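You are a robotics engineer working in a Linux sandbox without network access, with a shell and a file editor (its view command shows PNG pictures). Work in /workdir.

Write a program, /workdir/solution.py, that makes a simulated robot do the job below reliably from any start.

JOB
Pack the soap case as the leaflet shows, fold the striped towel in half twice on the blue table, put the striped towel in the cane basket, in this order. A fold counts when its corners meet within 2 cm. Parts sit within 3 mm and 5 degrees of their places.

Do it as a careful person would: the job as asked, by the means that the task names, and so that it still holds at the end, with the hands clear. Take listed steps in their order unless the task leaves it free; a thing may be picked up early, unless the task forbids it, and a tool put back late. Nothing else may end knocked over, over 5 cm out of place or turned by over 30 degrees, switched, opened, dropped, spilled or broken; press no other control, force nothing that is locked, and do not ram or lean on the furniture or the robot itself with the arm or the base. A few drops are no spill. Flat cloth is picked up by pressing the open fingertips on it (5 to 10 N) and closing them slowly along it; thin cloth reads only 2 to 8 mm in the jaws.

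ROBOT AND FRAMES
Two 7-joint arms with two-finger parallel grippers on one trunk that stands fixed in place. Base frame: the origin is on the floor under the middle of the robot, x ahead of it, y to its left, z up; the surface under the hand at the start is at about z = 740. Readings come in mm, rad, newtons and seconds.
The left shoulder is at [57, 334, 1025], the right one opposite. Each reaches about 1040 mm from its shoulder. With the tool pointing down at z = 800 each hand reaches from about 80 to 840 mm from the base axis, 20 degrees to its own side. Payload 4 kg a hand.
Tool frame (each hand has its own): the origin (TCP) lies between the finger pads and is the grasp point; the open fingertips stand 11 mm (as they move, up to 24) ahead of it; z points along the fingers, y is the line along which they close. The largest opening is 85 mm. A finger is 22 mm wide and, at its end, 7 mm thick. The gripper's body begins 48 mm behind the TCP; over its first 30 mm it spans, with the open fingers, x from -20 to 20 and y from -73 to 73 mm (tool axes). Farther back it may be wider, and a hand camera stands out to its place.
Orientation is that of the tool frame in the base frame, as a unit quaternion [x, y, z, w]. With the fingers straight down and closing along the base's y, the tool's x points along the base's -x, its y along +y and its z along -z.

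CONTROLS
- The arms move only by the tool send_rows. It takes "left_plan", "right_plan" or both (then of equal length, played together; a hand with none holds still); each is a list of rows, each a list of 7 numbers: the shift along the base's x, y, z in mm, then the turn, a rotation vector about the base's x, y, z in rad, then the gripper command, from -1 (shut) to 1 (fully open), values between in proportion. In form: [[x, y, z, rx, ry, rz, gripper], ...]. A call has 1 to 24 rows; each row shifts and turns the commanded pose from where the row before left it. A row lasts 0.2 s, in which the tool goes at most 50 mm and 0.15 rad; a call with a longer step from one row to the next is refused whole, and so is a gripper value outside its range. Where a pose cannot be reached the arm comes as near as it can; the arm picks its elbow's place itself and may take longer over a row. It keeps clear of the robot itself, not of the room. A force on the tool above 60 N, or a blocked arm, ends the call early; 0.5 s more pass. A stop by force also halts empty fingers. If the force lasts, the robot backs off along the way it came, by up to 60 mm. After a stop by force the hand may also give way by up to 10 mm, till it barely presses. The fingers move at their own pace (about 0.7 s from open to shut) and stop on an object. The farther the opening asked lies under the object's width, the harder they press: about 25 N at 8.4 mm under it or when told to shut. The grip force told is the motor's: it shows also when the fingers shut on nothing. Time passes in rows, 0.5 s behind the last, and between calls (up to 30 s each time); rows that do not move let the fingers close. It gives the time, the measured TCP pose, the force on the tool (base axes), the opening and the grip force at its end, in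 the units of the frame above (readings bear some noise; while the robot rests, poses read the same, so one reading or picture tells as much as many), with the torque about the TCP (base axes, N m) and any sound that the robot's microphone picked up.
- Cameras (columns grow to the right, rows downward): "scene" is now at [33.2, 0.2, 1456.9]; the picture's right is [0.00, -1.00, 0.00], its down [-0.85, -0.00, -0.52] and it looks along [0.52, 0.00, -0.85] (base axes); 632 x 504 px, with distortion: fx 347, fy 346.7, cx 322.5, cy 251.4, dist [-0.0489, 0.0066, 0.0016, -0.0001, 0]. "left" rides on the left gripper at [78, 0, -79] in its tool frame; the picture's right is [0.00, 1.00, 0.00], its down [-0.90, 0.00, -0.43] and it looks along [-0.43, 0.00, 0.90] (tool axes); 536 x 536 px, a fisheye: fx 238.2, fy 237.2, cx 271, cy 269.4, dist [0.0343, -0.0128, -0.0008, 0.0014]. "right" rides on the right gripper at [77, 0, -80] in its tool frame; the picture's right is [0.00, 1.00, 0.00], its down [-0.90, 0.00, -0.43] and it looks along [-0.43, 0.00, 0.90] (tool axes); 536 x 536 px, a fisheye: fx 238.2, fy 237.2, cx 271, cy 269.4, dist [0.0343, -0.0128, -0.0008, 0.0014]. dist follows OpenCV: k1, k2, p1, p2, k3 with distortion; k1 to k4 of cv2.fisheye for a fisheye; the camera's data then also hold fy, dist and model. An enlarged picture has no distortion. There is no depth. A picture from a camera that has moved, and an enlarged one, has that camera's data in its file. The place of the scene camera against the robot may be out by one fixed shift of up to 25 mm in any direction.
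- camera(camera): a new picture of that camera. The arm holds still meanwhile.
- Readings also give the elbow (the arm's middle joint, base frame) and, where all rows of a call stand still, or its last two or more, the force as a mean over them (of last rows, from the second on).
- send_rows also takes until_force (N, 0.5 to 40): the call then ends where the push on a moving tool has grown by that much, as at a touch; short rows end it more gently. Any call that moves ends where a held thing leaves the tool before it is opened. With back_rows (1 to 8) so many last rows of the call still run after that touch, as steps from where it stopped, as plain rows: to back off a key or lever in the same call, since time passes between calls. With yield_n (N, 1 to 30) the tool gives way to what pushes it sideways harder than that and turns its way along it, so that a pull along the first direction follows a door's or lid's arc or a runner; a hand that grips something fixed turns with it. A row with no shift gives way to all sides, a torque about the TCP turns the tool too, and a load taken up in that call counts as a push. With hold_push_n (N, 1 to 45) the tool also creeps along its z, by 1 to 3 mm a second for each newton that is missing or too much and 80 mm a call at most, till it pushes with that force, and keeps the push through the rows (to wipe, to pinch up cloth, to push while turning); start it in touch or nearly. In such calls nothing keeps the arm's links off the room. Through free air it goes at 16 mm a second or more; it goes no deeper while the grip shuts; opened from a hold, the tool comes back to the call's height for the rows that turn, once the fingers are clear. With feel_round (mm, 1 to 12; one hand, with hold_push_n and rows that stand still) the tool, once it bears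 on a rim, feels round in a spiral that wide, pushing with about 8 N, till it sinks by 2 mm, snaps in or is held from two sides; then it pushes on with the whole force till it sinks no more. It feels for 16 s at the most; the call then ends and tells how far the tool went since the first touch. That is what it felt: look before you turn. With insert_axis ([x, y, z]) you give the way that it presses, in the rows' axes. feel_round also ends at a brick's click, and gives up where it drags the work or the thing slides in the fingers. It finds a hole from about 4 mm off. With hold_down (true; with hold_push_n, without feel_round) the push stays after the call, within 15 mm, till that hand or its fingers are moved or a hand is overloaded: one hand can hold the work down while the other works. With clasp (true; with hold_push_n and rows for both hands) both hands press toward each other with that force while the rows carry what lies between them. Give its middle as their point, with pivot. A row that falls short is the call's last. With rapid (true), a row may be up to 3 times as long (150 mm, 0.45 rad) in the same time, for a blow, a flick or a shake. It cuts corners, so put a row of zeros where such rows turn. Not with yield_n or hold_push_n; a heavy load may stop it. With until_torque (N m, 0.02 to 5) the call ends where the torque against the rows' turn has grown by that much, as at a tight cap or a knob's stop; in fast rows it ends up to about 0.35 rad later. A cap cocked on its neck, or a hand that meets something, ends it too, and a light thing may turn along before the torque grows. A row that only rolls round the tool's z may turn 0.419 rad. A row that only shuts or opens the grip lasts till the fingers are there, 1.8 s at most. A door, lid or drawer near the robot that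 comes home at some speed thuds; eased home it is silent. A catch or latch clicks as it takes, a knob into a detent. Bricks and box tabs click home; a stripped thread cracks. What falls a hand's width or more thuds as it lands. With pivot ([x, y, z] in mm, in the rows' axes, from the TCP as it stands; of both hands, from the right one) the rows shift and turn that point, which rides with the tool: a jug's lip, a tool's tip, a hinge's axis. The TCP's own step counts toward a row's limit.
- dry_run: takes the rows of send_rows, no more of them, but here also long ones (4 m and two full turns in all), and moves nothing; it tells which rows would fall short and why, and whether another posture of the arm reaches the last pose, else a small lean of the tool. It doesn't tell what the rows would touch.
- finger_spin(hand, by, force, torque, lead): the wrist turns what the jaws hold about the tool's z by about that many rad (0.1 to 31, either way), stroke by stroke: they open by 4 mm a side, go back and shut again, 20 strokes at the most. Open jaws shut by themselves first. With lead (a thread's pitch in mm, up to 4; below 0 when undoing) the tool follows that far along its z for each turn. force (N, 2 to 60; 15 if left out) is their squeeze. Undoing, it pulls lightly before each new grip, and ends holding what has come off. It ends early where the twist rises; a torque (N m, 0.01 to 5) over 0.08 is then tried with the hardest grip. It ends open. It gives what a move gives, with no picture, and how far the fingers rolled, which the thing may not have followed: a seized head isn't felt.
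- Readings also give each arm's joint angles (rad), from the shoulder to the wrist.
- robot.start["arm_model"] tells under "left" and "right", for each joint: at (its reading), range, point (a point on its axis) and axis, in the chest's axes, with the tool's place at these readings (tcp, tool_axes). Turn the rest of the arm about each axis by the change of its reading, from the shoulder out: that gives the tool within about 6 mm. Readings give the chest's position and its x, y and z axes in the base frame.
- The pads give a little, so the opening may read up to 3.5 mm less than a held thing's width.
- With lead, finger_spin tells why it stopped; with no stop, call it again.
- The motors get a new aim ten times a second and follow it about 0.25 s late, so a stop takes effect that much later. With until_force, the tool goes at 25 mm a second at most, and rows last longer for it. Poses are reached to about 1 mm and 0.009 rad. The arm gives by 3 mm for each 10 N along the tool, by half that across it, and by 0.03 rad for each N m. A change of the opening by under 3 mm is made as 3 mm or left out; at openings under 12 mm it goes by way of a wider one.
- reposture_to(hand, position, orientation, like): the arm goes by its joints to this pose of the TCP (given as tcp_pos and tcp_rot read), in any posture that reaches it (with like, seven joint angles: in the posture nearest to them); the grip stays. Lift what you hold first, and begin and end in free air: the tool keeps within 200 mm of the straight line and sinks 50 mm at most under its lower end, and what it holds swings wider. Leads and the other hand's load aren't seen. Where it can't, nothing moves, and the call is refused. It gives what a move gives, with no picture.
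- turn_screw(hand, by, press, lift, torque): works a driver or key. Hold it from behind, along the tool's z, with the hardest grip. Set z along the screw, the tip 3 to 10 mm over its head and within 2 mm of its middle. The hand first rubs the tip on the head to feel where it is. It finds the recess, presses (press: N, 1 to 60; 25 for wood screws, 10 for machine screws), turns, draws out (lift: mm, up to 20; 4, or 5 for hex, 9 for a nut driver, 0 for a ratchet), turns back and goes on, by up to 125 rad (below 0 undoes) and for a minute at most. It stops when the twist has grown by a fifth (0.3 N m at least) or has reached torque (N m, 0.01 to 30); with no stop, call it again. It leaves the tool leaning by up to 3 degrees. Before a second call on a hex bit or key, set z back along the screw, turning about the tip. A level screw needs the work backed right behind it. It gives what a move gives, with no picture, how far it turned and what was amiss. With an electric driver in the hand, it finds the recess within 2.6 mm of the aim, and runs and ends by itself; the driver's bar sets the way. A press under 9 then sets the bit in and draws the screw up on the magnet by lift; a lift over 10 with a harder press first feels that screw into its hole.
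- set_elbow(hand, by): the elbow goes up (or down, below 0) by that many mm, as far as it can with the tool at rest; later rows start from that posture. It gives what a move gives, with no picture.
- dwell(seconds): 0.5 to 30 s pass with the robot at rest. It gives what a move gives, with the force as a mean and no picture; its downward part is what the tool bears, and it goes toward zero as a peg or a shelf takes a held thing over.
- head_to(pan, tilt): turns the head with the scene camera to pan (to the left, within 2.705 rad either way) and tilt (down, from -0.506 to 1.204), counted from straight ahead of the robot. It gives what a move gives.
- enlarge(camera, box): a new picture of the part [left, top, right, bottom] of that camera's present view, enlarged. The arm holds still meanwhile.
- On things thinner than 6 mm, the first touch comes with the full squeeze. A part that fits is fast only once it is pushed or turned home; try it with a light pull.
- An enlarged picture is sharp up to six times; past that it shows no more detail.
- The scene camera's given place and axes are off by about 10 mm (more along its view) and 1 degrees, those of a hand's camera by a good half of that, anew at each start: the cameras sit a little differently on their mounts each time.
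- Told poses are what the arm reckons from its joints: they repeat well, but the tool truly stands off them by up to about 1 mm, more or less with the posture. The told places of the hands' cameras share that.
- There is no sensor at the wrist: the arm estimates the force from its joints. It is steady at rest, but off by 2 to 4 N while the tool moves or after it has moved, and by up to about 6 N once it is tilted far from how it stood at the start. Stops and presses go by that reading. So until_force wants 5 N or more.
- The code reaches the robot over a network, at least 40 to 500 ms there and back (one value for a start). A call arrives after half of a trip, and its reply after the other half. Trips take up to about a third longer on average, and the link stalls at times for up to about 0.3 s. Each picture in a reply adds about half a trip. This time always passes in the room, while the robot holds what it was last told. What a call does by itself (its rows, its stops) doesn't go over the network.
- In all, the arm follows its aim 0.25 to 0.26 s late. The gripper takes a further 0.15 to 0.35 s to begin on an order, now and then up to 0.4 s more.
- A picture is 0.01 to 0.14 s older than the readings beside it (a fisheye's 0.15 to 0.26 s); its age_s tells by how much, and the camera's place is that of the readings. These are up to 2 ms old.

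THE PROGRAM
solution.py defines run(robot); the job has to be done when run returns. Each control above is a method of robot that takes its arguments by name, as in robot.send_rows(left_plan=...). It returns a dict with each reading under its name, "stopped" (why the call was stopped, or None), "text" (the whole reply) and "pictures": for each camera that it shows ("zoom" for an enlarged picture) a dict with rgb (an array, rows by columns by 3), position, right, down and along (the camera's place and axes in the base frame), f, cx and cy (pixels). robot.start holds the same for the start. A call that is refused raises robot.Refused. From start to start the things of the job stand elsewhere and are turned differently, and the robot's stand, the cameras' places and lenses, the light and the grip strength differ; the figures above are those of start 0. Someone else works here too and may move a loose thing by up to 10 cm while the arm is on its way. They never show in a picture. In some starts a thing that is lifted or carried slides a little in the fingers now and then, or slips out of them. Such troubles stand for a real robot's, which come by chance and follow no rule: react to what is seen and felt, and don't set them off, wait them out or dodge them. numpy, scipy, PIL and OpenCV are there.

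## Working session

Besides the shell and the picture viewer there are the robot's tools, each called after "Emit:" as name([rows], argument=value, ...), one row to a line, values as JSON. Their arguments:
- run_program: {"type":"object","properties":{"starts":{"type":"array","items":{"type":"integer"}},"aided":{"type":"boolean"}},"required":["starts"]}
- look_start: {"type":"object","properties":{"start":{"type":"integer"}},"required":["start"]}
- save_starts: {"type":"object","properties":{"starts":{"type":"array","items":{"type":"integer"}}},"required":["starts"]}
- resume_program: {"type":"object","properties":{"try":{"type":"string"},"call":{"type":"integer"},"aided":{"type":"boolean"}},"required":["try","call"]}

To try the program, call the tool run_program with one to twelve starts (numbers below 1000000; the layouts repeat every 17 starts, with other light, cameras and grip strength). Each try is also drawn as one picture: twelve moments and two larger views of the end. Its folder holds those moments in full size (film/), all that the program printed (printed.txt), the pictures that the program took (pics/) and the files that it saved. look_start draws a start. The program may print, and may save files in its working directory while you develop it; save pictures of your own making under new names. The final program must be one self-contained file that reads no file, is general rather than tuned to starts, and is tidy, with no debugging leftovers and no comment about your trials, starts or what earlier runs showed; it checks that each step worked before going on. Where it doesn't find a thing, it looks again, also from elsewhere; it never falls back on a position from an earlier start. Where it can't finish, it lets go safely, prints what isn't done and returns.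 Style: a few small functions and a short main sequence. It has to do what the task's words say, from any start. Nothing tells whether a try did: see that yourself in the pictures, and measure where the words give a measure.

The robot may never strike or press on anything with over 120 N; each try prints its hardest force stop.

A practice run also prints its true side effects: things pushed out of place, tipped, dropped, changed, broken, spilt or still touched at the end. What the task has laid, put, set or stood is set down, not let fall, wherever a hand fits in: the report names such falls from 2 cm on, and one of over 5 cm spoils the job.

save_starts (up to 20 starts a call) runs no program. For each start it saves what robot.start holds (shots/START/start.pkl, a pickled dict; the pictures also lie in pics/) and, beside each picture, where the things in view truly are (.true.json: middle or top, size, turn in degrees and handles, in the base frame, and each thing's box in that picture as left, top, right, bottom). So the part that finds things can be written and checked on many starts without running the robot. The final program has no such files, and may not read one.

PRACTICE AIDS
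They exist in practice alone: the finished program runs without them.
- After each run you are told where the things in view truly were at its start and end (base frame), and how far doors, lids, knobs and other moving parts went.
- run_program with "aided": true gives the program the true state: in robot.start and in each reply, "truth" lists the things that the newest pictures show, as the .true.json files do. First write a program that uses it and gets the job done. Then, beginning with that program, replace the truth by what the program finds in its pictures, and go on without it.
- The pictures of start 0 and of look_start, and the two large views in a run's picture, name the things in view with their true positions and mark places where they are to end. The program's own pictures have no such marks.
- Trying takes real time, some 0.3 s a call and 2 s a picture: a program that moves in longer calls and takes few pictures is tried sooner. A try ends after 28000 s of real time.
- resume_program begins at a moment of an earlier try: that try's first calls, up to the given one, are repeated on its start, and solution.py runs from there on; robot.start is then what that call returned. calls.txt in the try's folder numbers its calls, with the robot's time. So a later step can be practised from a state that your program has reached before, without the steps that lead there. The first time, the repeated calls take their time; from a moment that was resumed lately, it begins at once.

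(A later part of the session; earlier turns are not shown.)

```bash
cd /workdir && cat src/a_head.py src/c_motion.py src/e_cloth.py
```

```text
"""Pack the soap case, fold the striped towel twice and put it in the cane basket.

Lengths are mm and angles rad, in the robot's base frame. A pose is a 4x4 matrix.
"""
import re
from collections import namedtuple

import cv2
import numpy as np
from scipy.optimize import least_squares
from scipy.spatial.transform import Rotation

TABLE = 740.0
X, Y, Z = np.eye(3)


class Trouble(Exception):
    """A step did not work."""


# ---------------------------------------------------------------- geometry

def turn(vector):
    return Rotation.from_rotvec(vector).as_matrix()


def pose(position=(0, 0, 0), rotation=np.eye(3)):
    matrix = np.eye(4)
    matrix[:3, :3], matrix[:3, 3] = rotation, position
    return matrix


def at(point, height=0.0):
    """The point that lies this high over the table, above the given one."""
    return np.array([point[0], point[1], TABLE + height])


def standing(point, yaw, height=0.0):
    return pose(at(point, height), turn(Z * yaw))


def apply(frame, points):
    return np.asarray(points, float) @ frame[:3, :3].T + frame[:3, 3]


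def nudge(frame, step):
    """Shift and turn a frame by six numbers given in its own axes."""
    return frame @ pose(step[:3], turn(step[3:]))


def heading(vector):
    return np.arctan2(vector[1], vector[0])


def flat(vector):
    return np.array([vector[0], vector[1], 0.0]) / np.hypot(vector[0], vector[1])


def wrap(angle, period=2 * np.pi):
    return (angle + period / 2) % period - period / 2


def apart(a, b):
    """Horizontal distance of two poses."""
    return np.linalg.norm(a[:2, 3] - b[:2, 3])


def outline(length, width, height, radius=0.0):
    """Points round a level rectangle whose corners are rounded off."""
    points = []
    for quarter, (a, b) in enumerate(((1, 1), (-1, 1), (-1, -1), (1, -1))):
        for angle in (quarter + np.linspace(0, 1, 9 if radius else 1)) * np.pi / 2:
            points.append((a * (length / 2 - radius) + radius * np.cos(angle),
                           b * (width / 2 - radius) + radius * np.sin(angle), height))
    return points


def solid(length, width, radius, *levels):
    """A convex body from its outline at several (height, inset) levels."""
    return [point for height, inset in levels
            for point in outline(length - 2 * inset, width - 2 * inset, height, max(radius - inset, 0))]


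# ---------------------------------------------------------------- moving

LEFT, RIGHT = HANDS = ('left', 'right')
SIDE = {LEFT: 1, RIGHT: -1}
CAMERA = np.array([78.0, 0, -79])
EASY_JOINTS = [-.36, .37, -.6, 1.62, .22, 1.21, 1.29]
CLEAR = 75  # nothing that lies on the table reaches this high


def down(yaw):
    """Fingers straight down. At yaw 0 the hand's camera is on the robot's side of the hand."""
    return turn(Z * yaw) @ np.diag([-1.0, 1, -1])


def lean(direction, angle):
    """The turn that makes downward fingers point a little along a horizontal direction."""
    return turn(np.cross(direction, Z) * angle)


def tips_ahead(opening):
    return np.sqrt(57.15 ** 2 - (opening / 2 - 4.9) ** 2) - 32


def hand_yaw(hand, frame):
    """The yaw as in down(), counted through the range that this wrist can roll."""
    return SIDE[hand] * ((SIDE[hand] * heading(-frame[:3, 0]) + .3) % (2 * np.pi) - .3)


def raised(frame, height):
    return pose(Z * height) @ frame


def in_reach(hand, frame):
    """The same place, with the fingers leaning outward as far as the arm needs to get there."""
    shoulder, point = np.array([57, 334 * SIDE[hand], 1025]), frame[:3, 3]
    for angle in np.arange(0, .8, .01):
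        rotation = lean(flat(point - shoulder), angle) @ frame[:3, :3]
        if np.linalg.norm(point - 310 * rotation[:, 2] - shoulder) < 719:
            break
    return pose(point, rotation)


class Rig:
    """The robot with its latest readings."""

    def __init__(self, robot):
        self.robot, self.state = robot, robot.start
        self.asked = {hand: 85.0 for hand in HANDS}
        self.mount = {name: np.zeros(6) for name in (LEFT, RIGHT, 'scene')}
        self.table = {}

    def tool(self, hand):
        return pose(self.state[hand + '_tcp_pos'], Rotation.from_quat(self.state[hand + '_tcp_rot']).as_matrix())

    def opening(self, hand):
        return self.state[hand + '_opening']

    def look(self, camera=LEFT):
        picture = self.robot.camera(camera=camera)['pictures'][camera]
        view = View(picture, self.mount[camera], self.table.get(camera))
        self.table[camera] = view.table
        keep(self, camera, picture)  # dev
        return view

    def closer(self, view, points):
        """An enlarged picture of these points of the left hand's present view."""
        pixels = view.project(points)
        middle, half = (pixels.min(0) + pixels.max(0)) / 2, np.ptp(pixels, axis=0).max() / 2 + 8
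        box = np.clip(np.r_[middle - half, middle + half], 0, len(view.rgb) - 1)
        picture = self.robot.enlarge(camera=LEFT, box=[int(x) for x in box])['pictures']['zoom']
        keep(self, 'zoom', picture)  # dev
        return View(picture, self.mount[LEFT], view.table)

    def row(self, hand, shift=(0, 0, 0), spin=(0, 0, 0)):
        return [float(x) for x in (*shift, *spin, np.clip(self.asked[hand] / 42.5 - 1, -1, 1))]

    def play(self, plans, **options):
        """Send the rows of one or both hands. Gives the reason if they were stopped."""
        for first in range(0, len(next(iter(plans.values()))), 24):
            rows = {hand + '_plan': plan[first:first + 24] for hand, plan in plans.items()}
            self.state = self.robot.send_rows(**rows, **options)
            if self.state['stopped']:
                log('    stop', self.state['stopped'][:70])  # dev
                return self.state['stopped']
        return None

    def plan(self, paths, step, settle):
        """Rows that take each hand through its list of poses, all hands in time with each other."""
        plans = {hand: [] for hand in paths}
        now = {hand: self.tool(hand) for hand in paths}
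        for goals in zip(*paths.values()):
            legs = {}
            for hand, goal in zip(paths, goals):
                roll = hand_yaw(hand, goal) - hand_yaw(hand, now[hand])
                tilt = Rotation.from_matrix(goal[:3, :3] @ (turn(Z * roll) @ now[hand][:3, :3]).T).as_rotvec()
                legs[hand] = goal[:3, 3] - now[hand][:3, 3], roll, tilt
                now[hand] = goal
            count = int(max(1 + max(np.linalg.norm(shift) / step, np.hypot(roll, np.linalg.norm(tilt)) / .14)
                            for shift, roll, tilt in legs.values()))
            for hand, (shift, roll, tilt) in legs.items():
                turns = [turn(turn(Z * roll * (s - 1)) @ tilt * s) @ turn(Z * roll * s) for s in np.linspace(0, 1, count + 1)]
                plans[hand] += [self.row(hand, shift / count, Rotation.from_matrix(b @ a.T).as_rotvec())
                                for a, b in zip(turns, turns[1:])]
        return {hand: rows + [self.row(hand)] * settle for hand, rows in plans.items()}

    def move(self, paths, step=45, settle=1):
        """Follow the paths through free air and make sure that the hands arrive."""
        stop = self.play(self.plan(paths, step, settle))
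        if stop and 'left the tool' in stop:
            stop = self.play(self.plan({hand: path[-1:] for hand, path in paths.items()}, step, settle))
        for hand, path in paths.items():
            if stop or np.linalg.norm(self.tool(hand)[:3, 3] - path[-1][:3, 3]) > 15:
                why(self, paths)  # dev
                raise Trouble(f'the {hand} hand did not get to its place')

    def go(self, hand, *path, **options):
        self.move({hand: [in_reach(hand, frame) for frame in path]}, **options)

    def feel(self, hand, goal, step=5, force=7):
        """Go slowly toward a pose till something is touched. Gives the height that was still missing."""
        self.play(self.plan({hand: [goal]}, step, 0), until_force=force)
        return self.tool(hand)[2, 3] - goal[2, 3]

    def jaws(self, opening, *hands, rows=3):
        self.asked.update({hand: opening for hand in hands})
        self.play({hand: [self.row(hand)] * rows for hand in hands})

    def rise(self, hand, height=CLEAR + 30, step=30):
        """Go straight up till the tool point is this high above the table."""
        tool = self.tool(hand)
        if tool[2, 3] < TABLE + height - 1:
            self.go(hand, raised(tool, TABLE + height - tool[2, 3]), step=step, settle=0)

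    def ready(self, hand, point):
        """Bring an arm, by its joints, into the posture that leaves its wrist the widest roll."""
        self.state = self.robot.reposture_to(
            hand=hand, position=list(point), like=EASY_JOINTS,
            orientation=Rotation.from_matrix(down(SIDE[hand] * np.pi / 2)).as_quat().tolist())


def camera_over(point, height, yaw):
    """The tool pose that puts the hand's camera this high above a point of the table."""
    return pose(at(point, height) - down(yaw) @ CAMERA, down(yaw))


# ---------------------------------------------------------------- handling cloth

def fingertips(point, height, rotation):
    """The tool pose that has the shut fingertips this high above a point of the table."""
    return pose(at(point, height) - rotation[:, 2] * 24, rotation)


def press(rig, plans, force):
    """Play rows while the hands press down. Cloth that springs out of the jaws ends a call; go on from there."""
    while next(iter(plans.values())):
        stop = rig.play(plans, hold_push_n=force)
        if not stop:
            return
        if 'left the tool' not in stop:
            raise Trouble('the fingers met something on the towel')
        done = int(re.search(r'row (\d+)', stop).group(1))
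        plans = {hand: rows[done:] for hand, rows in plans.items()}


def pinch(rig, grips, opening, force=7, creep=np.zeros(3)):
    """Press the open fingers on the cloth and close them slowly. With creep, the hand follows one finger."""
    rig.asked.update({hand: opening for hand in grips})
    rig.move({hand: [raised(grip, CLEAR), raised(grip, 10)] for hand, grip in grips.items()})
    press(rig, {hand: [rig.row(hand)] * 8 for hand in grips}, force)
    plans = {hand: [] for hand in grips}
    for narrower in [*np.linspace(opening, 15, round(opening / 6 - 1.5))[1:], 0, 0, 0, 0]:
        for hand in grips:
            shift = creep * (max(rig.asked[hand], 4) - max(narrower, 4)) / 2
            rig.asked[hand] = narrower
            plans[hand].append(rig.row(hand, shift))
    press(rig, plans, force)
    for _ in range(3):
        if min(rig.state[hand + '_grip_force'] for hand in grips) > 14:
            break
        rig.play({hand: [rig.row(hand, Z)] + [rig.row(hand)] * 4 for hand in grips})
    log('   pinch', *[(rig.opening(h), rig.state[h + '_grip_force']) for h in grips])  # dev


def crease(point, yaw, height=0.0, tilt=0.0):
    """The frame of a held crease: y runs along it, x is the way it is laid; tilt makes the fingertips trail."""
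    return pose(at(point, height), turn(Z * yaw) @ lean(-X, tilt))


def carry(rig, grips, start, frames, **options):
    """Take the hands, which hold the cloth at grips, along with a frame that goes from start through frames."""
    rig.move({hand: [frame @ np.linalg.inv(start) @ grip for frame in frames] for hand, grip in grips.items()},
             **{'step': 20, **options})


def lift(rig, grips, start, point, yaw, height):
    """Lift the cloth till it hangs, turning it and taking it to a point on the way. Gives the crease's frame there."""
    origin, first = start[:3, 3], heading(start[:, 0])
    rig.move({hand: [raised(rig.tool(hand), 30)] for hand in grips}, step=15, settle=0)
    frames = [crease(origin + (at(point) - origin) * share, first + (yaw - first) * share, height * up) for share, up
              in ((0, .3), (.05, .55), (.15, .8), (.3, 1), (.5, 1), (.75, 1), (1, 1))]
    carry(rig, grips, start, frames, settle=3)
    return frames[-1]


def lay(rig, grips, start, point, yaw, path, opening=38):
    """Lay the hanging cloth down along (distance, height, tilt) steps from a point, let go and lift the hands off."""
    way = turn(Z * yaw) @ X
    carry(rig, grips, start, [crease(at(point) + way * far, yaw, height, tilt) for far, height, tilt in path])
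    rig.jaws(opening, *grips, rows=4)
    far, height, tilt = path[-1]
    carry(rig, grips, start, [crease(at(point) + way * (far + 20), yaw, height + 20, tilt),
                              crease(at(point) + way * far, yaw, 150)], step=25)


def graze(length):
    """The path that lets cloth hanging by this length touch the table with its hem first, and draws it out flat."""
    steps = [(0, length + 12), (25, length - 2), (55, length - 20), (length + 55, 9)]
    return [(far, height, .35 * far / steps[-1][0]) for far, height in steps]
```

```bash
cd /workdir && cat dev/tw.py dev/m2.py dev/devtools.py dev/build.sh dev/m1.py
```

```text
def truth(rig, name='striped towel'):
    rig.robot.camera(camera='scene'); return TRUE[name]
def corners(rig): return np.array(truth(rig)['own_corners'], float)
def spread(c): return round(max(np.linalg.norm(p-q) for p in c for q in c))
def rel(rig, tag, yaw=0):
    c = corners(rig); t = TRUE['striped towel']; m = c.mean(0); d = turn(Z*yaw)@X; e = np.cross(Z, d)
    log('  ', tag, ' '.join('%s(%d,%d,%d)' % (n, round((p-m)@d), round((p-m)@e), p[2]-741) for n, p in zip(('NL','NR','FR','FL'), c)), 'at %d,%d'%tuple(m[:2]), 'top', int(t['top_z']-741), 'S', spread(c)); return c
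def shot(rig, hand, point, height=260, yaw=None):
    rig.go(hand, camera_over(point, height, SIDE[hand]*np.pi/2 if yaw is None else yaw), settle=2); return rig.look(hand)
def home(robot):
    rig = Rig(robot); rig.ready(RIGHT, (480, -300, 1000)); rig.ready(LEFT, (480, 300, 1000)); return rig
def approach(rig, grips):
    rig.move({h: [pose(at(g[:3, 3]+Y*130*SIDE[h], 140), down(2.4*SIDE[h])), pose(at(g[:3, 3]+Y*130*SIDE[h], 140), g[:3, :3])] for h, g in grips.items()}, settle=0)
def axes(c):
    ey = flat(c[0]+c[3]-c[1]-c[2]); ex = np.cross(ey, Z); return ex, ey, heading(ex)
def short1(rig, edge, psi=-.24, drag=55):
    c = corners(rig); ex, ey, yaw = axes(c); nl, nr, fr, fl = c
    P = {LEFT: (fl+nl)/2-ey*16, RIGHT: (fr+nr)/2+ey*4}
    grips = {h: fingertips(P[h], 0, down(yaw+SIDE[h]*np.pi/2)) for h in HANDS}
    pinch(rig, grips, 50); start = crease((P[LEFT]+P[RIGHT])/2, yaw); to = at((edge+70, start[1, 3]+18))-turn(Z*psi)@X*drag
    rig.move({h: [raised(rig.tool(h), 30)] for h in HANDS}, step=15, settle=0)
    carry(rig, grips, start, [raised(start, 137), crease(to, psi, 137)], settle=3)
    lay(rig, grips, start, to, psi, [(0,132,0),(25,118,0),(55,100,0),(120+drag,9,.12)]); c = rel(rig, 'fold1', psi); return (c, *axes(c))
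def short2(rig, c, ex, ey, yaw, tx=127, oh=-.5, ot=-6, lt=.25, ds=4, drag=50):
    M = c.mean(0); A = ex*(((c[0]+c[1])/2)@ex+3.5-2.5-11)+ey*(((c[2]+c[3])/2)@ey+2.5+oh); B = M+ex*tx+ey*ot
    grips = {LEFT: fingertips(A, 0, lean(ex, -.02)@down(yaw+np.pi-.06)), RIGHT: fingertips(B, 0, lean(-ex, lt)@down(yaw-np.pi))}
    approach(rig, grips); pinch(rig, grips, 48); grips[RIGHT] = pose(ex*ds)@grips[RIGHT]
    start = crease((A+B)/2, yaw+np.pi/2); y = M[1]-10; lift(rig, grips, start, (560, y), 0, 205); rel(rig, 'hang2')
    carry(rig, grips, start, [crease((x, y), 0, z, t) for x, z, t in [(655+drag, 200, -.3), (630+drag, 180, -.3), (595+drag, 155, -.3), (470, 11, -.2)]])
    rig.jaws(38, *HANDS, rows=4); carry(rig, grips, start, [crease((455, y), 0, 31, -.15), crease((470, y), 0, 150)], step=25); return rel(rig, 'fold2')
def basket(rig):
    t = truth(rig, 'hamam basket'); return at(t['top']), np.radians(t['yaw']+90)
def tuck(rig, P, by, o=44, F=6):
    g = {LEFT: fingertips(P, 0, down(np.pi/2))}; pinch(rig, g, o, F); rel(rig, 'took'); t = rig.tool(LEFT)
    rig.move({LEFT: [raised(t, 12), pose(by+Z*12)@t, pose(by+Z*9)@t]}, step=5); rel(rig, 'shifted'); rig.jaws(o+6, LEFT, rows=4); rig.rise(LEFT); return rel(rig, 'free')
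def brush(rig, P, by, dz):
    rig.asked[LEFT] = 14; g = fingertips(P, 0, down(np.pi/2)); rig.go(LEFT, raised(g, 75), raised(g, 14)); press(rig, {LEFT: [rig.row(LEFT)]*9}, 6); t = rig.tool(LEFT)
    rig.move({LEFT: [raised(t, 8)]}, settle=3); rig.move({LEFT: [raised(t, dz+2)]}, settle=3); rig.play({LEFT: [rig.row(LEFT, Z*(t[2, 3]+dz-rig.tool(LEFT)[2, 3]))]+[rig.row(LEFT)]*3})
    z1 = rig.tool(LEFT)[2, 3]; rig.play({LEFT: [rig.row(LEFT, by/6)]*6+[rig.row(LEFT)]*2}); log('   brush z', t[2, 3]-764, z1-t[2, 3], rig.tool(LEFT)[2, 3]-t[2, 3]); rig.rise(LEFT); return rel(rig, 'brushed')
def ends(rig, c, o, F, side, inset=8):
    rig.go(LEFT, pose((480, 300, 950), down(1.6)), settle=0)
    P = c.mean(0)-X*(inset+o/2)-Y*side; grips = {RIGHT: raised(fingertips(P, 0, down(-np.pi/2)), 4)}
    pinch(rig, grips, o, F, -X); rel(rig, 'grasp'); rig.look(RIGHT)
    grips = {RIGHT: rig.tool(RIGHT)}; start = crease(apply(grips[RIGHT], Z*24), 0); p = start[:3, 3]; L = 200-o-inset+10
    C, a = basket(rig); d = turn(Z*a)@X
    carry(rig, grips, start, [crease(p-X*x, 0, z) for x, z in [(0,20),(15,60),(.3*L,.75*L),(.6*L,L+20),(.6*L,L+80)]]); 
    if rel(rig, 'hang3')[:, 2].min() < 790: return
    Q = C+np.cross(Z, d)*(69-side)
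    carry(rig, grips, start, [crease(Q-d*115, a, L+70)], step=25, settle=3)
    carry(rig, grips, start, [crease(Q-d*x, a, z) for x, z in [(115, L+30), (85, L-5), (50, L-35), (-25, 30), (-40, 14)]]); rel(rig, 'laid', a); rig.look(RIGHT)
    press(rig, {RIGHT: [rig.row(RIGHT)]*5}, F); rows = []; last = 8
    for w in np.linspace(16, o, 9):
        rig.asked[RIGHT] = w; rows.append(rig.row(RIGHT, d*(w-last)/2)); last = w
    press(rig, {RIGHT: rows+[rig.row(RIGHT)]*2}, F); rig.rise(RIGHT); rel(rig, 'END', a); shot(rig, RIGHT, C)
def main(robot):
    rig = home(robot); V = START//17 % 12; log('V', V); edge = truth(rig, 'blue table')['top'][0]-340
    c = short2(rig, *short1(rig, edge)); rig.go(RIGHT, pose((480, -330, 950), down(-1.6)), settle=0); shot(rig, LEFT, c.mean(0)-X*90-Y*40)
    if V < 4: c = tuck(rig, c[0]-X*35+Y*1, -Y*[10, 16][V % 2])
    elif V < 8: c = tuck(rig, c[0]-X*35-Y*[20, 55][V//2 % 2], -Y*[10, 16][V % 2], F=5)
    else: c = brush(rig, c[0]-X*30-Y*35, -Y*14, [.3, .8, 1.3, 1.8][V-8])
    shot(rig, LEFT, c.mean(0)-X*90-Y*40)
    ends(rig, c, [68, 58][V % 2], [11, 14][V//2 % 2], [50, 35, 65][V % 3])
def run(robot): dev_run(robot, main)
# ---- dev tools
import os, pickle, traceback
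START = int(os.getcwd().split('start')[-1].split('_')[0]) if '_start' in os.getcwd() else 0
KEPT = []; TRUE = {}
NAMES = {'soap case': 'copper soap case', 'lid': 'copper case lid', 'strainer': 'soap strainer'}
def log(*a):
    with open('log.txt', 'a') as f: print(*a, file=f)
def keep(rig, camera, picture):
    import inspect
    KEPT.append(dict(tag='/'.join(f.function for f in inspect.stack()[2:5]), cam=camera, pic=picture, tool={h: rig.tool(h) for h in HANDS}, mount=rig.mount[LEFT], table=dict(rig.table), time=rig.state['time'], opening=rig.opening(LEFT), truth=dict(TRUE), notes=[]))
def sound(rig):
    return [l for l in rig.state['text'].split('\n') if 'sound' in l.lower() or 'click' in l.lower() or 'thud' in l.lower()]
def note(rig, tag, part, frame, before=None):
    KEPT[-1]['notes'].append((tag, part.name, frame))
    t = TRUE.get(NAMES.get(part.name, part.name)); s = ''
    if t: s += ' true%s' % (frame[:2, 3] - t['centre'][:2]).round(1)
    if before is not None: s += ' moved%s %.2f' % ((frame - before)[:2, 3].round(1), np.degrees(wrap(heading(frame[:, 0]) - heading(before[:, 0]), np.pi)))
    log('%.0f' % rig.state['time'], tag, part.name, s)
def report(rig, part, place, frame):
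    c, t = TRUE.get('copper soap case'), TRUE.get(NAMES.get(part.name, part.name)); s = ''
    if c and t: s = 'true %s foot %d yaw %d tilt %d' % ((turn(-Z * heading(place[:, 0])) @ (np.array(t['centre']) - c['centre']))[:2].round(1), t['foot_top_z'][0], (t['yaw'] - c['yaw'] + 90) % 180 - 90, t['tilt'])
    log('   =>', part.name, None if frame is None else (np.linalg.inv(place) @ frame)[:3, 3].round(1), frame is not None and round(misplaced(place, frame), 2), s)
def inhand(rig, part, want, seen, met):
    d = np.linalg.inv(want) @ seen; t = TRUE.get(NAMES.get(part.name, part.name)); s = ''
    KEPT[-1]['notes'].append(('inhand', part.name, want))
    if t: s = 'true %s tilt %d' % ((apply(np.linalg.inv(want), t['centre']) - Z * t['size'][2] / 2).round(1), t['tilt'])
    log('   in hand', d[:3, 3].round(1), np.degrees(Rotation.from_matrix(d[:3, :3]).as_rotvec()).round(1), round(met, 2), s)
def why(rig, paths):
    rows = rig.plan({h: p[-1:] for h, p in paths.items()}, 45, 0)
    log('  WHY', rig.robot.dry_run(**{h + '_plan': r[:24] for h, r in rows.items()})['text'][:330].replace('\n', ' '))
    for h in paths: log('     ', h, np.round(rig.state[h + '_tcp_pos']), paths[h][-1][:3, 3].round(), np.round(rig.state[h + '_joint angles'], 2))
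class Spy:
    def __init__(self, robot): self.r = robot; self.start = robot.start; self.Refused = robot.Refused
    def __getattr__(self, name):
        def call(**kw):
            r = getattr(self.r, name)(**kw)
            if name in ('camera', 'enlarge'): TRUE.update({t['name']: t for t in r.get('truth') or []})
            return r
        return call
def dev_run(robot, main):
    TRUE.update({t['name']: t for t in robot.start.get('truth') or []})
    try: main(Spy(robot))
    except Exception: log(' '.join(re.findall(r', in (\w+)', traceback.format_exc())), traceback.format_exc()[-90:].split('\n')[-2])
    robot.head_to(pan=2.6, tilt=-.4)
    pickle.dump(KEPT, open('data.pkl', 'wb'))
#!/bin/bash
cd /workdir; cat src/a_head.py src/b_vision.py src/c_motion.py src/d_case.py $(ls src/[e-y]_*.py 2>/dev/null) dev/devtools.py $@ > solution.py; python3 -c "exec(open('solution.py').read())"
def main(robot):
    rig = Rig(robot)
    rig.ready(RIGHT, (420, -380, 1040)); rig.ready(LEFT, (520, 340, 1040))
    pack_case(rig); log('done', rig.state['time'])
def run(robot): dev_run(robot, main)
```

```bash
cd /workdir && cat src/b_vision.py src/d_case.py
```

```text
# ---------------------------------------------------------------- the things

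# A part's frame lies in the middle of its underside, with x along its length. top is the height at which its footprint
# shows, span its width between the jaws and tips how high above its underside the fingers end.
Part = namedtuple('Part', 'name colour length width top span tips hull')
SOAP = solid(33, 52, 4, (0, 4), (1.2, 1.2), (4, 0), (30, 0), (32.8, 1.2), (34, 4))
CASE = Part('soap case', 'copper', 175, 79, 28, 0, 0, solid(175, 79, 0, (0, 0), (20.5, 0), (32, 3.5)))
LID = Part('lid', 'copper', 175, 79, 30, 79, 8, solid(175, 79, 0, (0, 0), (30, 0), (35, 6)))
STRAINER = Part('strainer', 'grey', 161, 65, 6, 4, 14, solid(161, 65, 0, (6, 0)))
LAUREL = Part('laurel soap', 'green', 33, 52, 28, 52, 23.5, SOAP)
ROSE = Part('rose soap', 'pink', 33, 52, 28, 52, 23.5, SOAP)
PUMICE = Part('pumice stone', 'grey', 40, 40, 26, 40, 16, solid(40, 40, 20, (0, 3), (8, 0), (26, 0), (34, 3.3)))
HENNA = Part('henna pot', 'gold', 30, 30, 33, 30, 17, solid(30, 30, 15, (0, 2.3), (2, 1.3), (27, 0), (32, 0), (35, 2)))
HOLES = np.array([(side * (11 + 9.8 * i), 11.16 * j, 6) for side in (1, -1) for i in range(7) for j in range(-2, 3)])

# The leaflet: each part, in order, with its place in the case.
LEAFLET = ((STRAINER, (0, 0, 4)), (LAUREL, (-61.5, 0, 10)), (ROSE, (-22, 0, 10)), (PUMICE, (25, 0, 10)),
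           (HENNA, (63.3, 0, 10)), (LID, (0, 0, 22)))
RIM = 32

# Warmth and greenness (see chroma) of each material, counted from those of the table top.
COLOURS = {'table': (0, 0), 'grey': (.48, -.02), 'copper': (1.2, -.08), 'green': (.82, .2), 'pink': (.68, -.22),
           'gold': (1.34, .22), 'teal': (-.7, .3), 'red': (1.2, -.42), 'bleached': (.42, -.14)}
COLOUR_SPREAD = (.2, .08)


# ---------------------------------------------------------------- seeing

def chroma(rgb):
    """Warmth and greenness of each pixel; neither depends on how brightly it is lit."""
    r, g, b = np.moveaxis(np.log(np.maximum(rgb, 0) + 8), -1, 0)
    return np.stack([r - b, g - (r + b) / 2], -1)


class View:
    """A picture with its camera. mount corrects the told place of the camera, table is the table's colour in it."""

    def __init__(self, picture, mount=np.zeros(6), table=None):
        self.rgb = np.asarray(picture['rgb'], np.float32)
        u, _, vt = np.linalg.svd(np.array([picture['right'], picture['down'], picture['along']]).T)
        self.told = pose(picture['position'], u @ vt)
        self.frame = nudge(self.told, mount)
        self.focal = np.array([picture['f'], picture.get('fy', picture['f'])])
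        self.centre = np.array([picture['cx'], picture['cy']])
        self.fisheye = picture.get('model') == 'fisheye'
        self.dist = np.array(picture.get('dist', [0] * 5), float)
        self.table = self.table_colour() if table is None else table

    def table_colour(self):
        colours = chroma(cv2.blur(self.rgb, (5, 5)))[self.rgb.min(-1) > 30]
        warmth = colours[:, 0]
        return np.median(colours[warmth < np.percentile(warmth, 3) + .12], 0)

    def project(self, points, frame=None):
        frame = self.frame if frame is None else frame
        x, y, z = np.moveaxis((np.asarray(points, float) - frame[:3, 3]) @ frame[:3, :3], -1, 0)
        if self.fisheye:
            radius = np.maximum(np.hypot(x, y), 1e-9)
            angle = np.arctan2(radius, z)
            scale = angle * np.polyval([*self.dist[::-1], 1], angle ** 2) / radius
            return np.stack([x * scale, y * scale], -1) * self.focal + self.centre
        x, y = x / np.maximum(z, 1), y / np.maximum(z, 1)
        k1, k2, p1, p2, k3 = self.dist
        r2 = np.minimum(x * x + y * y, 3)
        scale = np.polyval([k3, k2, k1, 1], r2)
        return np.stack([x * scale + 2 * p1 * x * y + p2 * (r2 + 2 * x * x),
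                         y * scale + p1 * (r2 + 2 * y * y) + 2 * p2 * x * y], -1) * self.focal + self.centre

    def sample(self, points):
        """The picture's colours at a 2-d array of points; black where they are out of view."""
        pixels = self.project(points).astype(np.float32)
        return cv2.remap(self.rgb, pixels[..., 0], pixels[..., 1], cv2.INTER_CUBIC)

    def share(self, rgb):
        """For each material, how surely each pixel shows it."""
        colours = chroma(rgb) - self.table
        fits = {name: np.exp(-(((colours - c) / COLOUR_SPREAD) ** 2).sum(-1) / 2) for name, c in COLOURS.items()}
        fits['pink'] += 2 * fits.pop('bleached') * (rgb[..., 0] > 215)
        fits['gold'] += fits.pop('teal')
        total = sum(fits.values()) + .02
        fits['glare'] = total * (rgb[..., :2].min(-1) > 190)
        return {name: (fit / total * (rgb.max(-1) > 18)).astype(np.float32) for name, fit in fits.items()}

    def contrast(self, rgb):
        """Zero on the table, in shade or not, and above zero on everything that lies on it."""
        return abs((rgb[..., 0] + 8) * np.exp(-self.table[0]) - (rgb[..., 2] + 8))

    def cast(self, points, height=0.0):
        """Where the rays through these points meet a level plane."""
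        rays = np.asarray(points) - self.frame[:3, 3]
        return self.frame[:3, 3] + rays * ((TABLE + height - self.frame[2, 3]) / rays[..., 2:])


def grid(frame, half_x, half_y, step):
    """Points in a frame's xy plane; rows run along its x."""
    x, y = np.meshgrid(np.arange(-half_x, half_x + 1e-6, step), np.arange(-half_y, half_y + 1e-6, step), indexing='ij')
    return apply(frame, np.stack([x, y, 0 * x], -1))


def silhouette(view, hull, frame):
    """Points of a convex model that form its outline in the view, and the outline's outward directions on the table."""
    hull = np.array(hull, float)
    shadow = view.cast(apply(frame, hull))
    order = cv2.convexHull(np.float32(shadow[:, :2]), returnPoints=False).ravel()
    corners, sides = hull[order], np.roll(shadow[order], -1, 0) - shadow[order]
    lengths = np.linalg.norm(sides, axis=1)
    places = np.interp((np.arange(160) + .5) / 160 * lengths.sum(), np.r_[0, lengths.cumsum()], np.arange(len(order) + 1))
    side = places.astype(int)
    points = corners[side] + (places - side)[:, None] * (np.roll(corners, -1, 0) - corners)[side]
    return points, np.cross(sides[side] / lengths[side, None], Z)


def spot(view, part, around, reach):
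    """The pose within reach of a point where the part's outline suits the colours best, or None."""
    step, half = 2, 2 * int(np.hypot(part.length, part.width) / 4 + 16)
    points = grid(standing(around, 0, part.top), reach + half, reach + half, step)
    share = view.share(view.sample(points))
    own = share[part.colour]
    if part in (CASE, LID, STRAINER, HENNA):
        own = np.maximum(own, share['glare'] * np.clip(cv2.blur(own, (17, 17)) * 20, 0, 1))
    extra = 0 * own
    if part.colour == 'copper':
        knob = np.clip(cv2.blur(share['gold'], (21, 21)) * 7, 0, 1)
        extra = (knob - 1 if part is LID else -knob) * .6
        own = own + share['gold']
    best = (.75, None)
    for yaw in np.arange(0, np.pi, np.pi / 30) if part.length != part.width else [0]:
        edge, normals = (a[::4] for a in silhouette(view, part.hull, standing(around, yaw)))
        edge = view.cast(apply(standing(around, yaw), edge), part.top)
        outside = (grid(standing(around, 0), half, half, step) @ normals.T - (edge * normals).sum(1)).max(-1)
        inner = (outside < -1) & (outside > (-8 if part is CASE else -99))
        ring = (outside > 2) & (outside < 12)
        inner, ring = (np.float32(m / m.sum()) for m in (inner, ring))
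        score = cv2.filter2D(own, -1, inner - ring / 2) + cv2.filter2D(share['table'], -1, (ring - inner) / 2) + extra
        score[np.abs(points[..., :2] - around[:2]).max(-1) > reach] = 0
        index = np.unravel_index(score.argmax(), score.shape)
        if score[index] > best[0]:
            best = score[index], standing(points[index], yaw)
    spot.score = best[0]  # dev
    return best[1]


def peak(curves):
    """Place and height of each row's maximum, between samples."""
    rows, index = np.arange(len(curves)), curves[:, 1:-1].argmax(1) + 1
    a, b, c = (curves[rows, index + k] for k in (-1, 0, 1))
    return index + np.clip((a - c) / np.minimum(2 * (a - 2 * b + c), -1e-9), -1, 1), b


def varied(frame, free, values):
    step = np.zeros(6)
    step[list(free)] = values
    return nudge(frame, step)


def trace(view, part, frame, free=(0, 1, 5), searches=(8, 4, 2, 1.5), shown=None, on_table=True):
    """Fit the part's outline to the picture's edges. Gives the pose and the share of the outline that was met.

    free lists the steps of nudge() that may change; shown picks the model points that nothing hides."""
    free = [k for k in free if k != 5 or part.length != part.width]
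    scale = np.array([1 if k < 3 else .02 for k in free])
    for search in searches:
        points, normals = silhouette(view, part.hull, frame)
        if shown:
            points, normals = points[shown(points)], normals[shown(points)]
        start = view.cast(apply(frame, points))
        offsets = np.arange(-search - 1, search + 1.01, .25)
        colours = cv2.GaussianBlur(view.sample(start[:, None] + normals[:, None] * offsets[:, None]), (9, 1), 2)
        edges = -np.gradient(view.contrast(colours), axis=1) if on_table else np.linalg.norm(np.gradient(colours, axis=1), axis=2)
        index, strength = peak(edges)
        found, usual = offsets[0] + index * .25, max(np.median(strength), .3)
        weight = np.clip(strength / usual, 0, 1) * (abs(found) < search + .5)

        def moved(x):
            return ((view.cast(apply(varied(frame, free, x), points)) - start) * normals).sum(1)

        if search > 5:
            shifts = np.zeros((len(offsets[::4]) ** 2, len(free) + 1))
            shifts[:, :2] = grid(np.eye(4), search + 1, search + 1, 1).reshape(-1, 3)[:, :2]
            slopes = np.array([moved(unit) for unit in np.eye(len(free))])
            columns = np.clip((shifts[:, :-1] @ slopes - offsets[0]) / .25 + .5, 0, len(offsets) - 1).astype(int)
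            best = shifts[np.tanh(edges[np.arange(len(points)), columns] / usual).sum(1).argmax(), :-1]
        else:
            best = least_squares(lambda x: np.r_[(moved(x) - found) * weight, x / scale * .05], 0 * scale,
                                 loss='cauchy', f_scale=search / 4, x_scale=scale).x
        met, frame = np.mean((abs(moved(best) - found) < 1) & (weight > .3)), varied(frame, free, best)
    return frame, met


def find_holes(view, frame, search=4.0):
    """Model points and pixels of the strainer's holes that show near where this pose has them."""
    offsets = grid(np.eye(4), 7, 7, .5)
    model, pixels = [], []
    for hole in HOLES:
        patch = np.log(np.maximum(view.sample(apply(frame, hole + offsets)).mean(-1), 0) + 8)
        dark = cv2.GaussianBlur(patch, (0, 0), 4) - cv2.GaussianBlur(patch, (0, 0), 2)
        i, j = np.unravel_index(np.where(abs(offsets).max(-1) <= search, dark, -1).argmax(), dark.shape)
        (u, v), _ = peak(np.array([dark[i - 1:i + 2, j], dark[i, j - 1:j + 2]]))
        if dark[i, j] > .04 and abs(offsets[i, j]).max() < search:
            model.append(hole)
            pixels.append(view.project(apply(frame, hole + offsets[i, j] + [(u - 1) / 2, (v - 1) / 2, 0])))
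    return np.array(model).reshape(-1, 3), np.array(pixels).reshape(-1, 2)


def fit_holes(view, frame, free=(0, 1, 2, 3, 4, 5)):
    """The strainer's pose from its holes, with the holes that agree; None if too few do."""
    for search in (4.5, 2.5):
        model, pixels = find_holes(view, frame, search)
        if len(model) < 18:
            return None

        fit = least_squares(lambda x: (view.project(apply(varied(frame, free, x), model)) - pixels).ravel(),
                            np.zeros(len(free)), loss='cauchy', f_scale=search / 5, x_scale='jac')
        frame, good = varied(frame, free, fit.x), np.linalg.norm(fit.fun.reshape(-1, 2), axis=1) < 1
    return (frame, model[good], pixels[good]) if good.sum() >= 18 else None


def fit_mount(sightings):
    """How the camera truly sits on its hand, from (view, pose, holes, pixels) of the resting strainer."""
    first = sightings[0][1]
    yaw = heading(first[:, 0])

    def misfit(x):
        errors = []
        for view, frame, model, pixels in sightings:
            same_way = standing(x[6:8], x[8] + np.pi * (frame[:3, 0] @ first[:3, 0] < 0))
            errors.append(view.project(apply(same_way, model), nudge(view.told, x[:6])) - pixels)
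        return np.concatenate(errors).ravel()

    fit = least_squares(misfit, np.r_[np.zeros(6), first[:2, 3], yaw], x_scale='jac')
    fit_mount.x = fit.x  # dev
    return fit.x[:6], np.sqrt(np.mean(fit.fun ** 2))


# ---------------------------------------------------------------- the soap case

SURVEY_POINTS = ((580, 300), (560, 450), (500, 150), (680, 330))


def above(frame):
    return camera_over(frame[:3, 3], 210, np.pi / 2)


def measure(view, part, around, reach):
    """The pose of a part that stands within reach of a point, or None."""
    frame = spot(view, part, around, reach)
    if frame is None:
        return None
    frame, met = trace(view, part, frame)
    if part is STRAINER and strainer_holes(view, frame):
        return (fit_holes(view, frame, (0, 1, 5)) or [frame])[0]
    return frame if met > .5 else None


def strainer_holes(view, frame):
    return fit_holes(view, trace(view, STRAINER, frame, range(6), (5, 3, 1.5))[0])


def survey(rig, known, needed):
    """Look over the parts from high up, from one place after another till the needed one shows."""
    rig.rise(LEFT)
    for point in SURVEY_POINTS:
        rig.go(LEFT, camera_over(point, 390, np.pi / 2), settle=2)
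        view = rig.look()
        seen = {part.name: spot(view, part, at(view.frame[:3, 3]), 300) for part in (CASE, *(part for part, _ in LEAFLET))}
        known.update({name: frame for name, frame in seen.items() if frame is not None})
        if seen[needed.name] is not None:
            return
    raise Trouble(f'the {needed.name} is not to be seen')


def locate(rig, known, part, vantage):
    """Measure a part from the tool pose that vantage gives for it, following it if it is no longer where it was."""
    for _ in range(6):
        if part.name not in known:
            survey(rig, known, part)
        before = known.pop(part.name)
        rig.go(LEFT, vantage(before), settle=2)
        view = rig.look()
        frame = measure(view, part, before[:3, 3], 30)
        if frame is None:
            frame = measure(view, part, before[:3, 3], 130)
        if frame is not None:
            known[part.name] = frame
            if apart(frame, before) < 20 and abs(wrap(heading(frame[:, 0]) - heading(before[:, 0]), np.pi)) < .25:
                return frame, view
    raise Trouble(f'the {part.name} could not be measured')


def calibrate(rig, known):
    """Find how the left camera sits on its hand by looking at the strainer's holes from three sides."""
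    for _ in range(4):
        sightings = []
        for yaw, shift, height in ((1.6, (40, -30, 0), 200), (4.4, (0, 0, 0), 175), (3.0, (-10, 50, 0), 220)):
            frame, view = locate(rig, known, STRAINER, lambda f: camera_over(f[:3, 3] + shift, height, yaw))
            holes = strainer_holes(view, frame)
            sightings += [(view, *holes)] if holes else []
        if len(sightings) == 3:
            mount, error = fit_mount(sightings)
            log('mount', mount.round(3), error)  # dev
            if error < .45:
                rig.mount[LEFT] = mount
                known.clear()
                return
    raise Trouble("the hand's camera could not be calibrated")


def room_for_fingers(known, part, yaw):
    """The least gap between the open fingers round a part and the other parts."""
    centre = known[part.name][:3, 3]
    tips = [centre + turn(Z * yaw) @ (x, side * (part.span / 2 + 14), 0) for x in (-11, 11) for side in (1, -1)]
    gaps = [25]
    for other in (CASE, *(p for p, _ in LEAFLET)):
        if other is not part and other.name in known:
            local = abs(apply(np.linalg.inv(known[other.name]), tips))
            gaps.append(np.maximum(local[:, 0] - other.length / 2, local[:, 1] - other.width / 2).min())
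    return min(gaps)


def grasp_pose(known, part, frame):
    """Where the tool takes a part. Far out it leans, which keeps the camera off the leaflet."""
    if part.length == part.width:
        yaws = np.arange(.4, 3, .2)
    else:
        across = heading(frame[:, 0]) + np.pi / 2 * (part is STRAINER)
        yaws = [yaw for yaw in across % np.pi + np.array([0, np.pi]) if .2 < yaw < 5.6]
    far = frame[0, 3] > 680
    liked = np.pi if part is STRAINER else 1.0 if far else 1.8
    yaw = min(yaws, key=lambda a: abs(a - liked) - room_for_fingers({**known, part.name: frame}, part, a) / 5)
    pitch = .25 * (far and np.cos(yaw) < -.6 and part is not LID)
    rotation = in_reach(LEFT, pose(at(frame[:3, 3], 45), lean(down(yaw)[:, 0], pitch) @ down(yaw)))[:3, :3]
    tips = frame[:3, 3] + Z * (part.tips + 11 * abs(rotation[2, 0]))
    return pose(tips - rotation[:, 2] * tips_ahead(part.span), rotation)


def holds(rig, part):
    return max(part.span - 5, .7) < rig.opening(LEFT) < part.span + 3


def squared(held, part):
    """The pose in the hand once the jaws have centred the part and squared it to their pads."""
    up = held[:3, 2] * (1, 0, 1) / np.hypot(held[0, 2], held[2, 2])
    axes = (Y, np.cross(up, Y), up) if part is STRAINER else (np.cross(-Y, up), -Y, up)
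    return pose(held[:3, 3] * (1, 0, 1), np.array(axes).T)


def grip(rig, part, frame, grasp):
    """Come down round a part and shut the jaws. Gives its pose in the tool's frame."""
    rig.asked[LEFT] = min(85, max(part.span + 13, 30))
    rig.go(LEFT, raised(grasp, 44 - part.tips), step=25, settle=0)
    if rig.feel(LEFT, grasp) > 3:
        raise Trouble(f'the fingers met something on the way to the {part.name}')
    rig.jaws(0, LEFT, rows=4)
    log('   grip', rig.opening(LEFT), rig.state['left_grip_force'], (rig.tool(LEFT) - grasp)[:3, 3].round(1))  # dev
    if not holds(rig, part):
        raise Trouble(f'the {part.name} is not in the jaws')
    return squared(np.linalg.inv(rig.tool(LEFT)) @ frame, part)


def let_go(rig):
    rig.jaws(np.clip(rig.opening(LEFT) + 8, 20, 85), LEFT)
    rig.rise(LEFT, CLEAR + 45)


def seen_in_hand(rig, view, part, held):
    """The part's pose in the hand as the picture shows it, for it may have slid."""
    def shown(points):
        return points[:, 0] > 25 if part is LID else (abs(points[:, 0]) > 11) | (points[:, 2] < part.tips - 10)

    tool = rig.tool(LEFT)
    if not holds(rig, part):
        raise Trouble(f'the {part.name} has slipped out')
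    if part is STRAINER:
        holes = fit_holes(view, tool @ held)
        seen, met = (holes[0], 1) if holes else (None, 0)
    else:
        seen, met = trace(view, part, tool @ held, (0,), shown=shown, on_table=False)
    inhand(rig, part, tool @ held, tool @ held if seen is None else seen, met)  # dev
    if met < .3:
        raise Trouble(f'the {part.name} lies askew in the jaws')
    return np.linalg.inv(tool) @ seen


def case_axes(frame):
    """The case's frame with x toward the robot's right, as on the leaflet."""
    return frame if frame[1, 0] < 0 else frame @ pose(rotation=turn(Z * np.pi))


def by_holes(view, case):
    """The case's pose made finer by the holes of the strainer in it, if enough of them show."""
    holes = fit_holes(view, raised(case, 4), (0, 1, 5))
    return raised(holes[0], -4) if holes and apart(holes[0], case) < 2 else case


def find_case(rig, known, vantage, filled):
    """The case's pose and the picture it came from."""
    before = known.get(CASE.name)  # dev
    case, view = locate(rig, known, CASE, vantage)
    if filled:
        case = by_holes(view, case)
    else:
        case = trace(rig.closer(view, apply(case, CASE.hull)), CASE, case, searches=(1.5, 1))[0]
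    known[CASE.name] = case_axes(case)
    note(rig, 'case', CASE, case, before)  # dev
    return known[CASE.name], view


def tool_for(place, held):
    """The tool pose that puts a held part in its place; of the two ways round, the one that suits the wrist."""
    ways = [place @ pose(rotation=turn(Z * half)) @ np.linalg.inv(held) for half in (0, np.pi)]
    return min(ways, key=lambda tool: abs(hand_yaw(LEFT, tool) - 2.4))


def aim(rig, known, part, held):
    """Bring the held part near the case and look at both. Gives the case's pose and the pose in the hand."""
    def vantage(case):
        rotation = tool_for(case, held)[:3, :3]
        shift, height = (5, 180) if part is LID else (-15, 210)
        return pose(at(case[:3, 3] + flat(rotation[:, 0]) * shift, height) - rotation @ CAMERA, rotation)

    if part is not LID:
        case, view = find_case(rig, known, vantage, part is not STRAINER)
        return case, seen_in_hand(rig, view, part, held)
    case = known[CASE.name]
    rig.go(LEFT, vantage(case), settle=2)
    view, side = rig.look(), rig.tool(LEFT)[:3, 0] @ case[:3, 0]
    seen, met = trace(view, CASE, case, shown=lambda points: points[:, 0] * side > 30)
    log('   case under lid', (seen - case)[:2, 3].round(1), round(met, 2))  # dev
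    if met < .6 or apart(seen, case) > 2:
        raise Trouble('the soap case has moved')
    return case, seen_in_hand(rig, view, part, held)


def insert(rig, part, place, held):
    """Lower the held part into its place, trying a little to each side if it meets the rim."""
    goal, depth = tool_for(place, held), TABLE + RIM - place[2, 3]
    rig.go(LEFT, raised(goal, depth + CLEAR - RIM), raised(goal, depth + 18), step=30, settle=0)
    for shift in ((0, 0), (1, 0), (-1, 0), (0, 1), (0, -1), (1, 1), (-1, -1), (1, -1), (-1, 1)):
        target = pose(place[:3, :2] @ shift * .8) @ goal
        rig.go(LEFT, raised(target, depth + 4), step=10, settle=0)
        missing = rig.feel(LEFT, raised(target, -1), step=3) - 1
        log('   down', shift, 'missing %.1f' % missing, (rig.tool(LEFT) - target)[:2, 3].round(1), rig.state['left_contact_force'], sound(rig))  # dev
        if not holds(rig, part):
            return
        if missing < depth / 2:
            rig.feel(LEFT, raised(target, -8), step=1.5, force=12 if part is LID else 6)
            log('   press %.1f' % (rig.tool(LEFT) - target)[2, 3], sound(rig))  # dev
            return
    raise Trouble(f'the {part.name} does not go in')


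def put_back(rig, part, grasp):
    """Set what the hand may still hold down where it was taken."""
    if holds(rig, part):
        rig.rise(LEFT, grasp[2, 3] - TABLE + CLEAR)
        rig.go(LEFT, raised(grasp, CLEAR), raised(grasp, 20), step=30, settle=0)
        rig.feel(LEFT, raised(grasp, -3))
    let_go(rig)


def carry_in(rig, known, part, where):
    """Take a part from the table and set it in its place in the case."""
    rig.asked[LEFT] = min(85, max(part.span + 13, 30))
    frame, _ = locate(rig, known, part, lambda f: raised(grasp_pose(known, part, f), CLEAR + 5 - part.tips))
    note(rig, 'pick', part, frame)  # dev
    grasp = grasp_pose(known, part, frame)
    try:
        held = grip(rig, part, frame, grasp)
        rig.go(LEFT, raised(grasp, 12), raised(grasp, CLEAR), step=20, settle=0)
        case, held = aim(rig, known, part, held)
        insert(rig, part, case @ pose(where), held)
    except Trouble:
        put_back(rig, part, grasp)
        raise
    let_go(rig)


def found_in_case(view, part, case, where):
    """The pose of a part that stands at or near its place in the case, or None."""
    place = case @ pose(where)
    if part is STRAINER:
        return (fit_holes(view, place) or [None])[0]
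    holes = find_holes(view, raised(case, 4), 1.5)[0]
    log('   holes under', np.sum(np.linalg.norm((holes - where)[:, :2], axis=1) < 16))  # dev
    if np.sum(np.linalg.norm((holes - where)[:, :2], axis=1) < 16) > 5:
        return None
    best = (1.25, None)
    for along in (0, -8, 8):
        frame, met = trace(view, part, place @ pose(X * along), searches=(6, 3, 1.5, 1.5), on_table=False)
        share = view.share(view.sample(grid(raised(frame, part.top), 9, 9, 2)))
        best = max(best, (met + np.maximum(share[part.colour], share['glare']).mean(), frame), key=lambda pair: pair[0])
    log('   top', round(best[0], 2))  # dev
    return best[1]


def inspect(rig, known, part, where):
    """Look straight down on the part's place. Gives that place and the part's pose, or None if it is not there."""
    for _ in range(3):
        before = known[CASE.name]
        rig.go(LEFT, camera_over(apply(before, where), 190, hand_yaw(LEFT, rig.tool(LEFT))), settle=2)
        view = rig.look()
        if part is LID:
            frame, met = trace(view, LID, before @ pose(where), (0, 1, 2, 5), (5, 3, 1.5))
            return before @ pose(where), frame if met > .6 else None
        case, met = trace(view, CASE, before, searches=(3, 1.5))
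        log('   case met', round(met, 2), round(apart(case, before), 1))  # dev
        if met > .55 and apart(case, before) < 2.5:
            known[CASE.name] = case = by_holes(view, case)
            note(rig, 'case', CASE, case, before)  # dev
            return case @ pose(where), found_in_case(view, part, case, where)
        find_case(rig, known, above, part is not STRAINER)
    raise Trouble('the soap case does not stay in its place')


def misplaced(place, frame):
    """How far a part is from its place, as a share of what is allowed."""
    offset = np.linalg.inv(place) @ frame
    return max(np.linalg.norm(offset[:3, 3]) / 3, np.linalg.norm(Rotation.from_matrix(offset[:3, :3]).as_rotvec()) / .087)


def adjust(rig, part, frame, place):
    """Take a part that stands a little off in the case, with the fingertips above the rim, and set it right."""
    part = part._replace(tips=24) if part.span > 10 and part is not LID else part
    upright = pose(rotation=down(np.pi / 2 * (part is STRAINER))) @ pose(-Z * (part.tips + tips_ahead(part.span)))
    grasp = tool_for(frame, np.linalg.inv(upright))
    rig.asked[LEFT] = min(85, max(part.span + 13, 30))
    rig.go(LEFT, raised(grasp, CLEAR - part.tips), settle=0)
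    goal = tool_for(place, grip(rig, part, frame, grasp))
    rig.go(LEFT, raised(grasp, 4), raised(goal, 4), step=4)
    rig.feel(LEFT, raised(goal, -3), step=1.5, force=6)
    let_go(rig)


def pack(rig, known, part, where):
    """Get one part into its place, looking each time how it has come to stand."""
    place = frame = None
    for attempt in range(6):
        try:
            if frame is None:
                carry_in(rig, known, part, where)
            else:
                adjust(rig, part, frame, place)
        except Trouble as trouble:
            print(f'Trying again: {trouble}.')
            log('TROUBLE', trouble)  # dev
            let_go(rig)
            find_case(rig, known, above, part is not STRAINER)
        place, frame = inspect(rig, known, part, where)
        report(rig, part, place, frame)  # dev
        if frame is not None and misplaced(place, frame) < .5 + .08 * attempt:
            known.pop(part.name, None)
            return
    raise Trouble(f'the {part.name} is not in its place')


def pack_case(rig):
    known = {}
    calibrate(rig, known)
    survey(rig, known, CASE)
    for part, where in LEAFLET:
        pack(rig, known, part, where)
```

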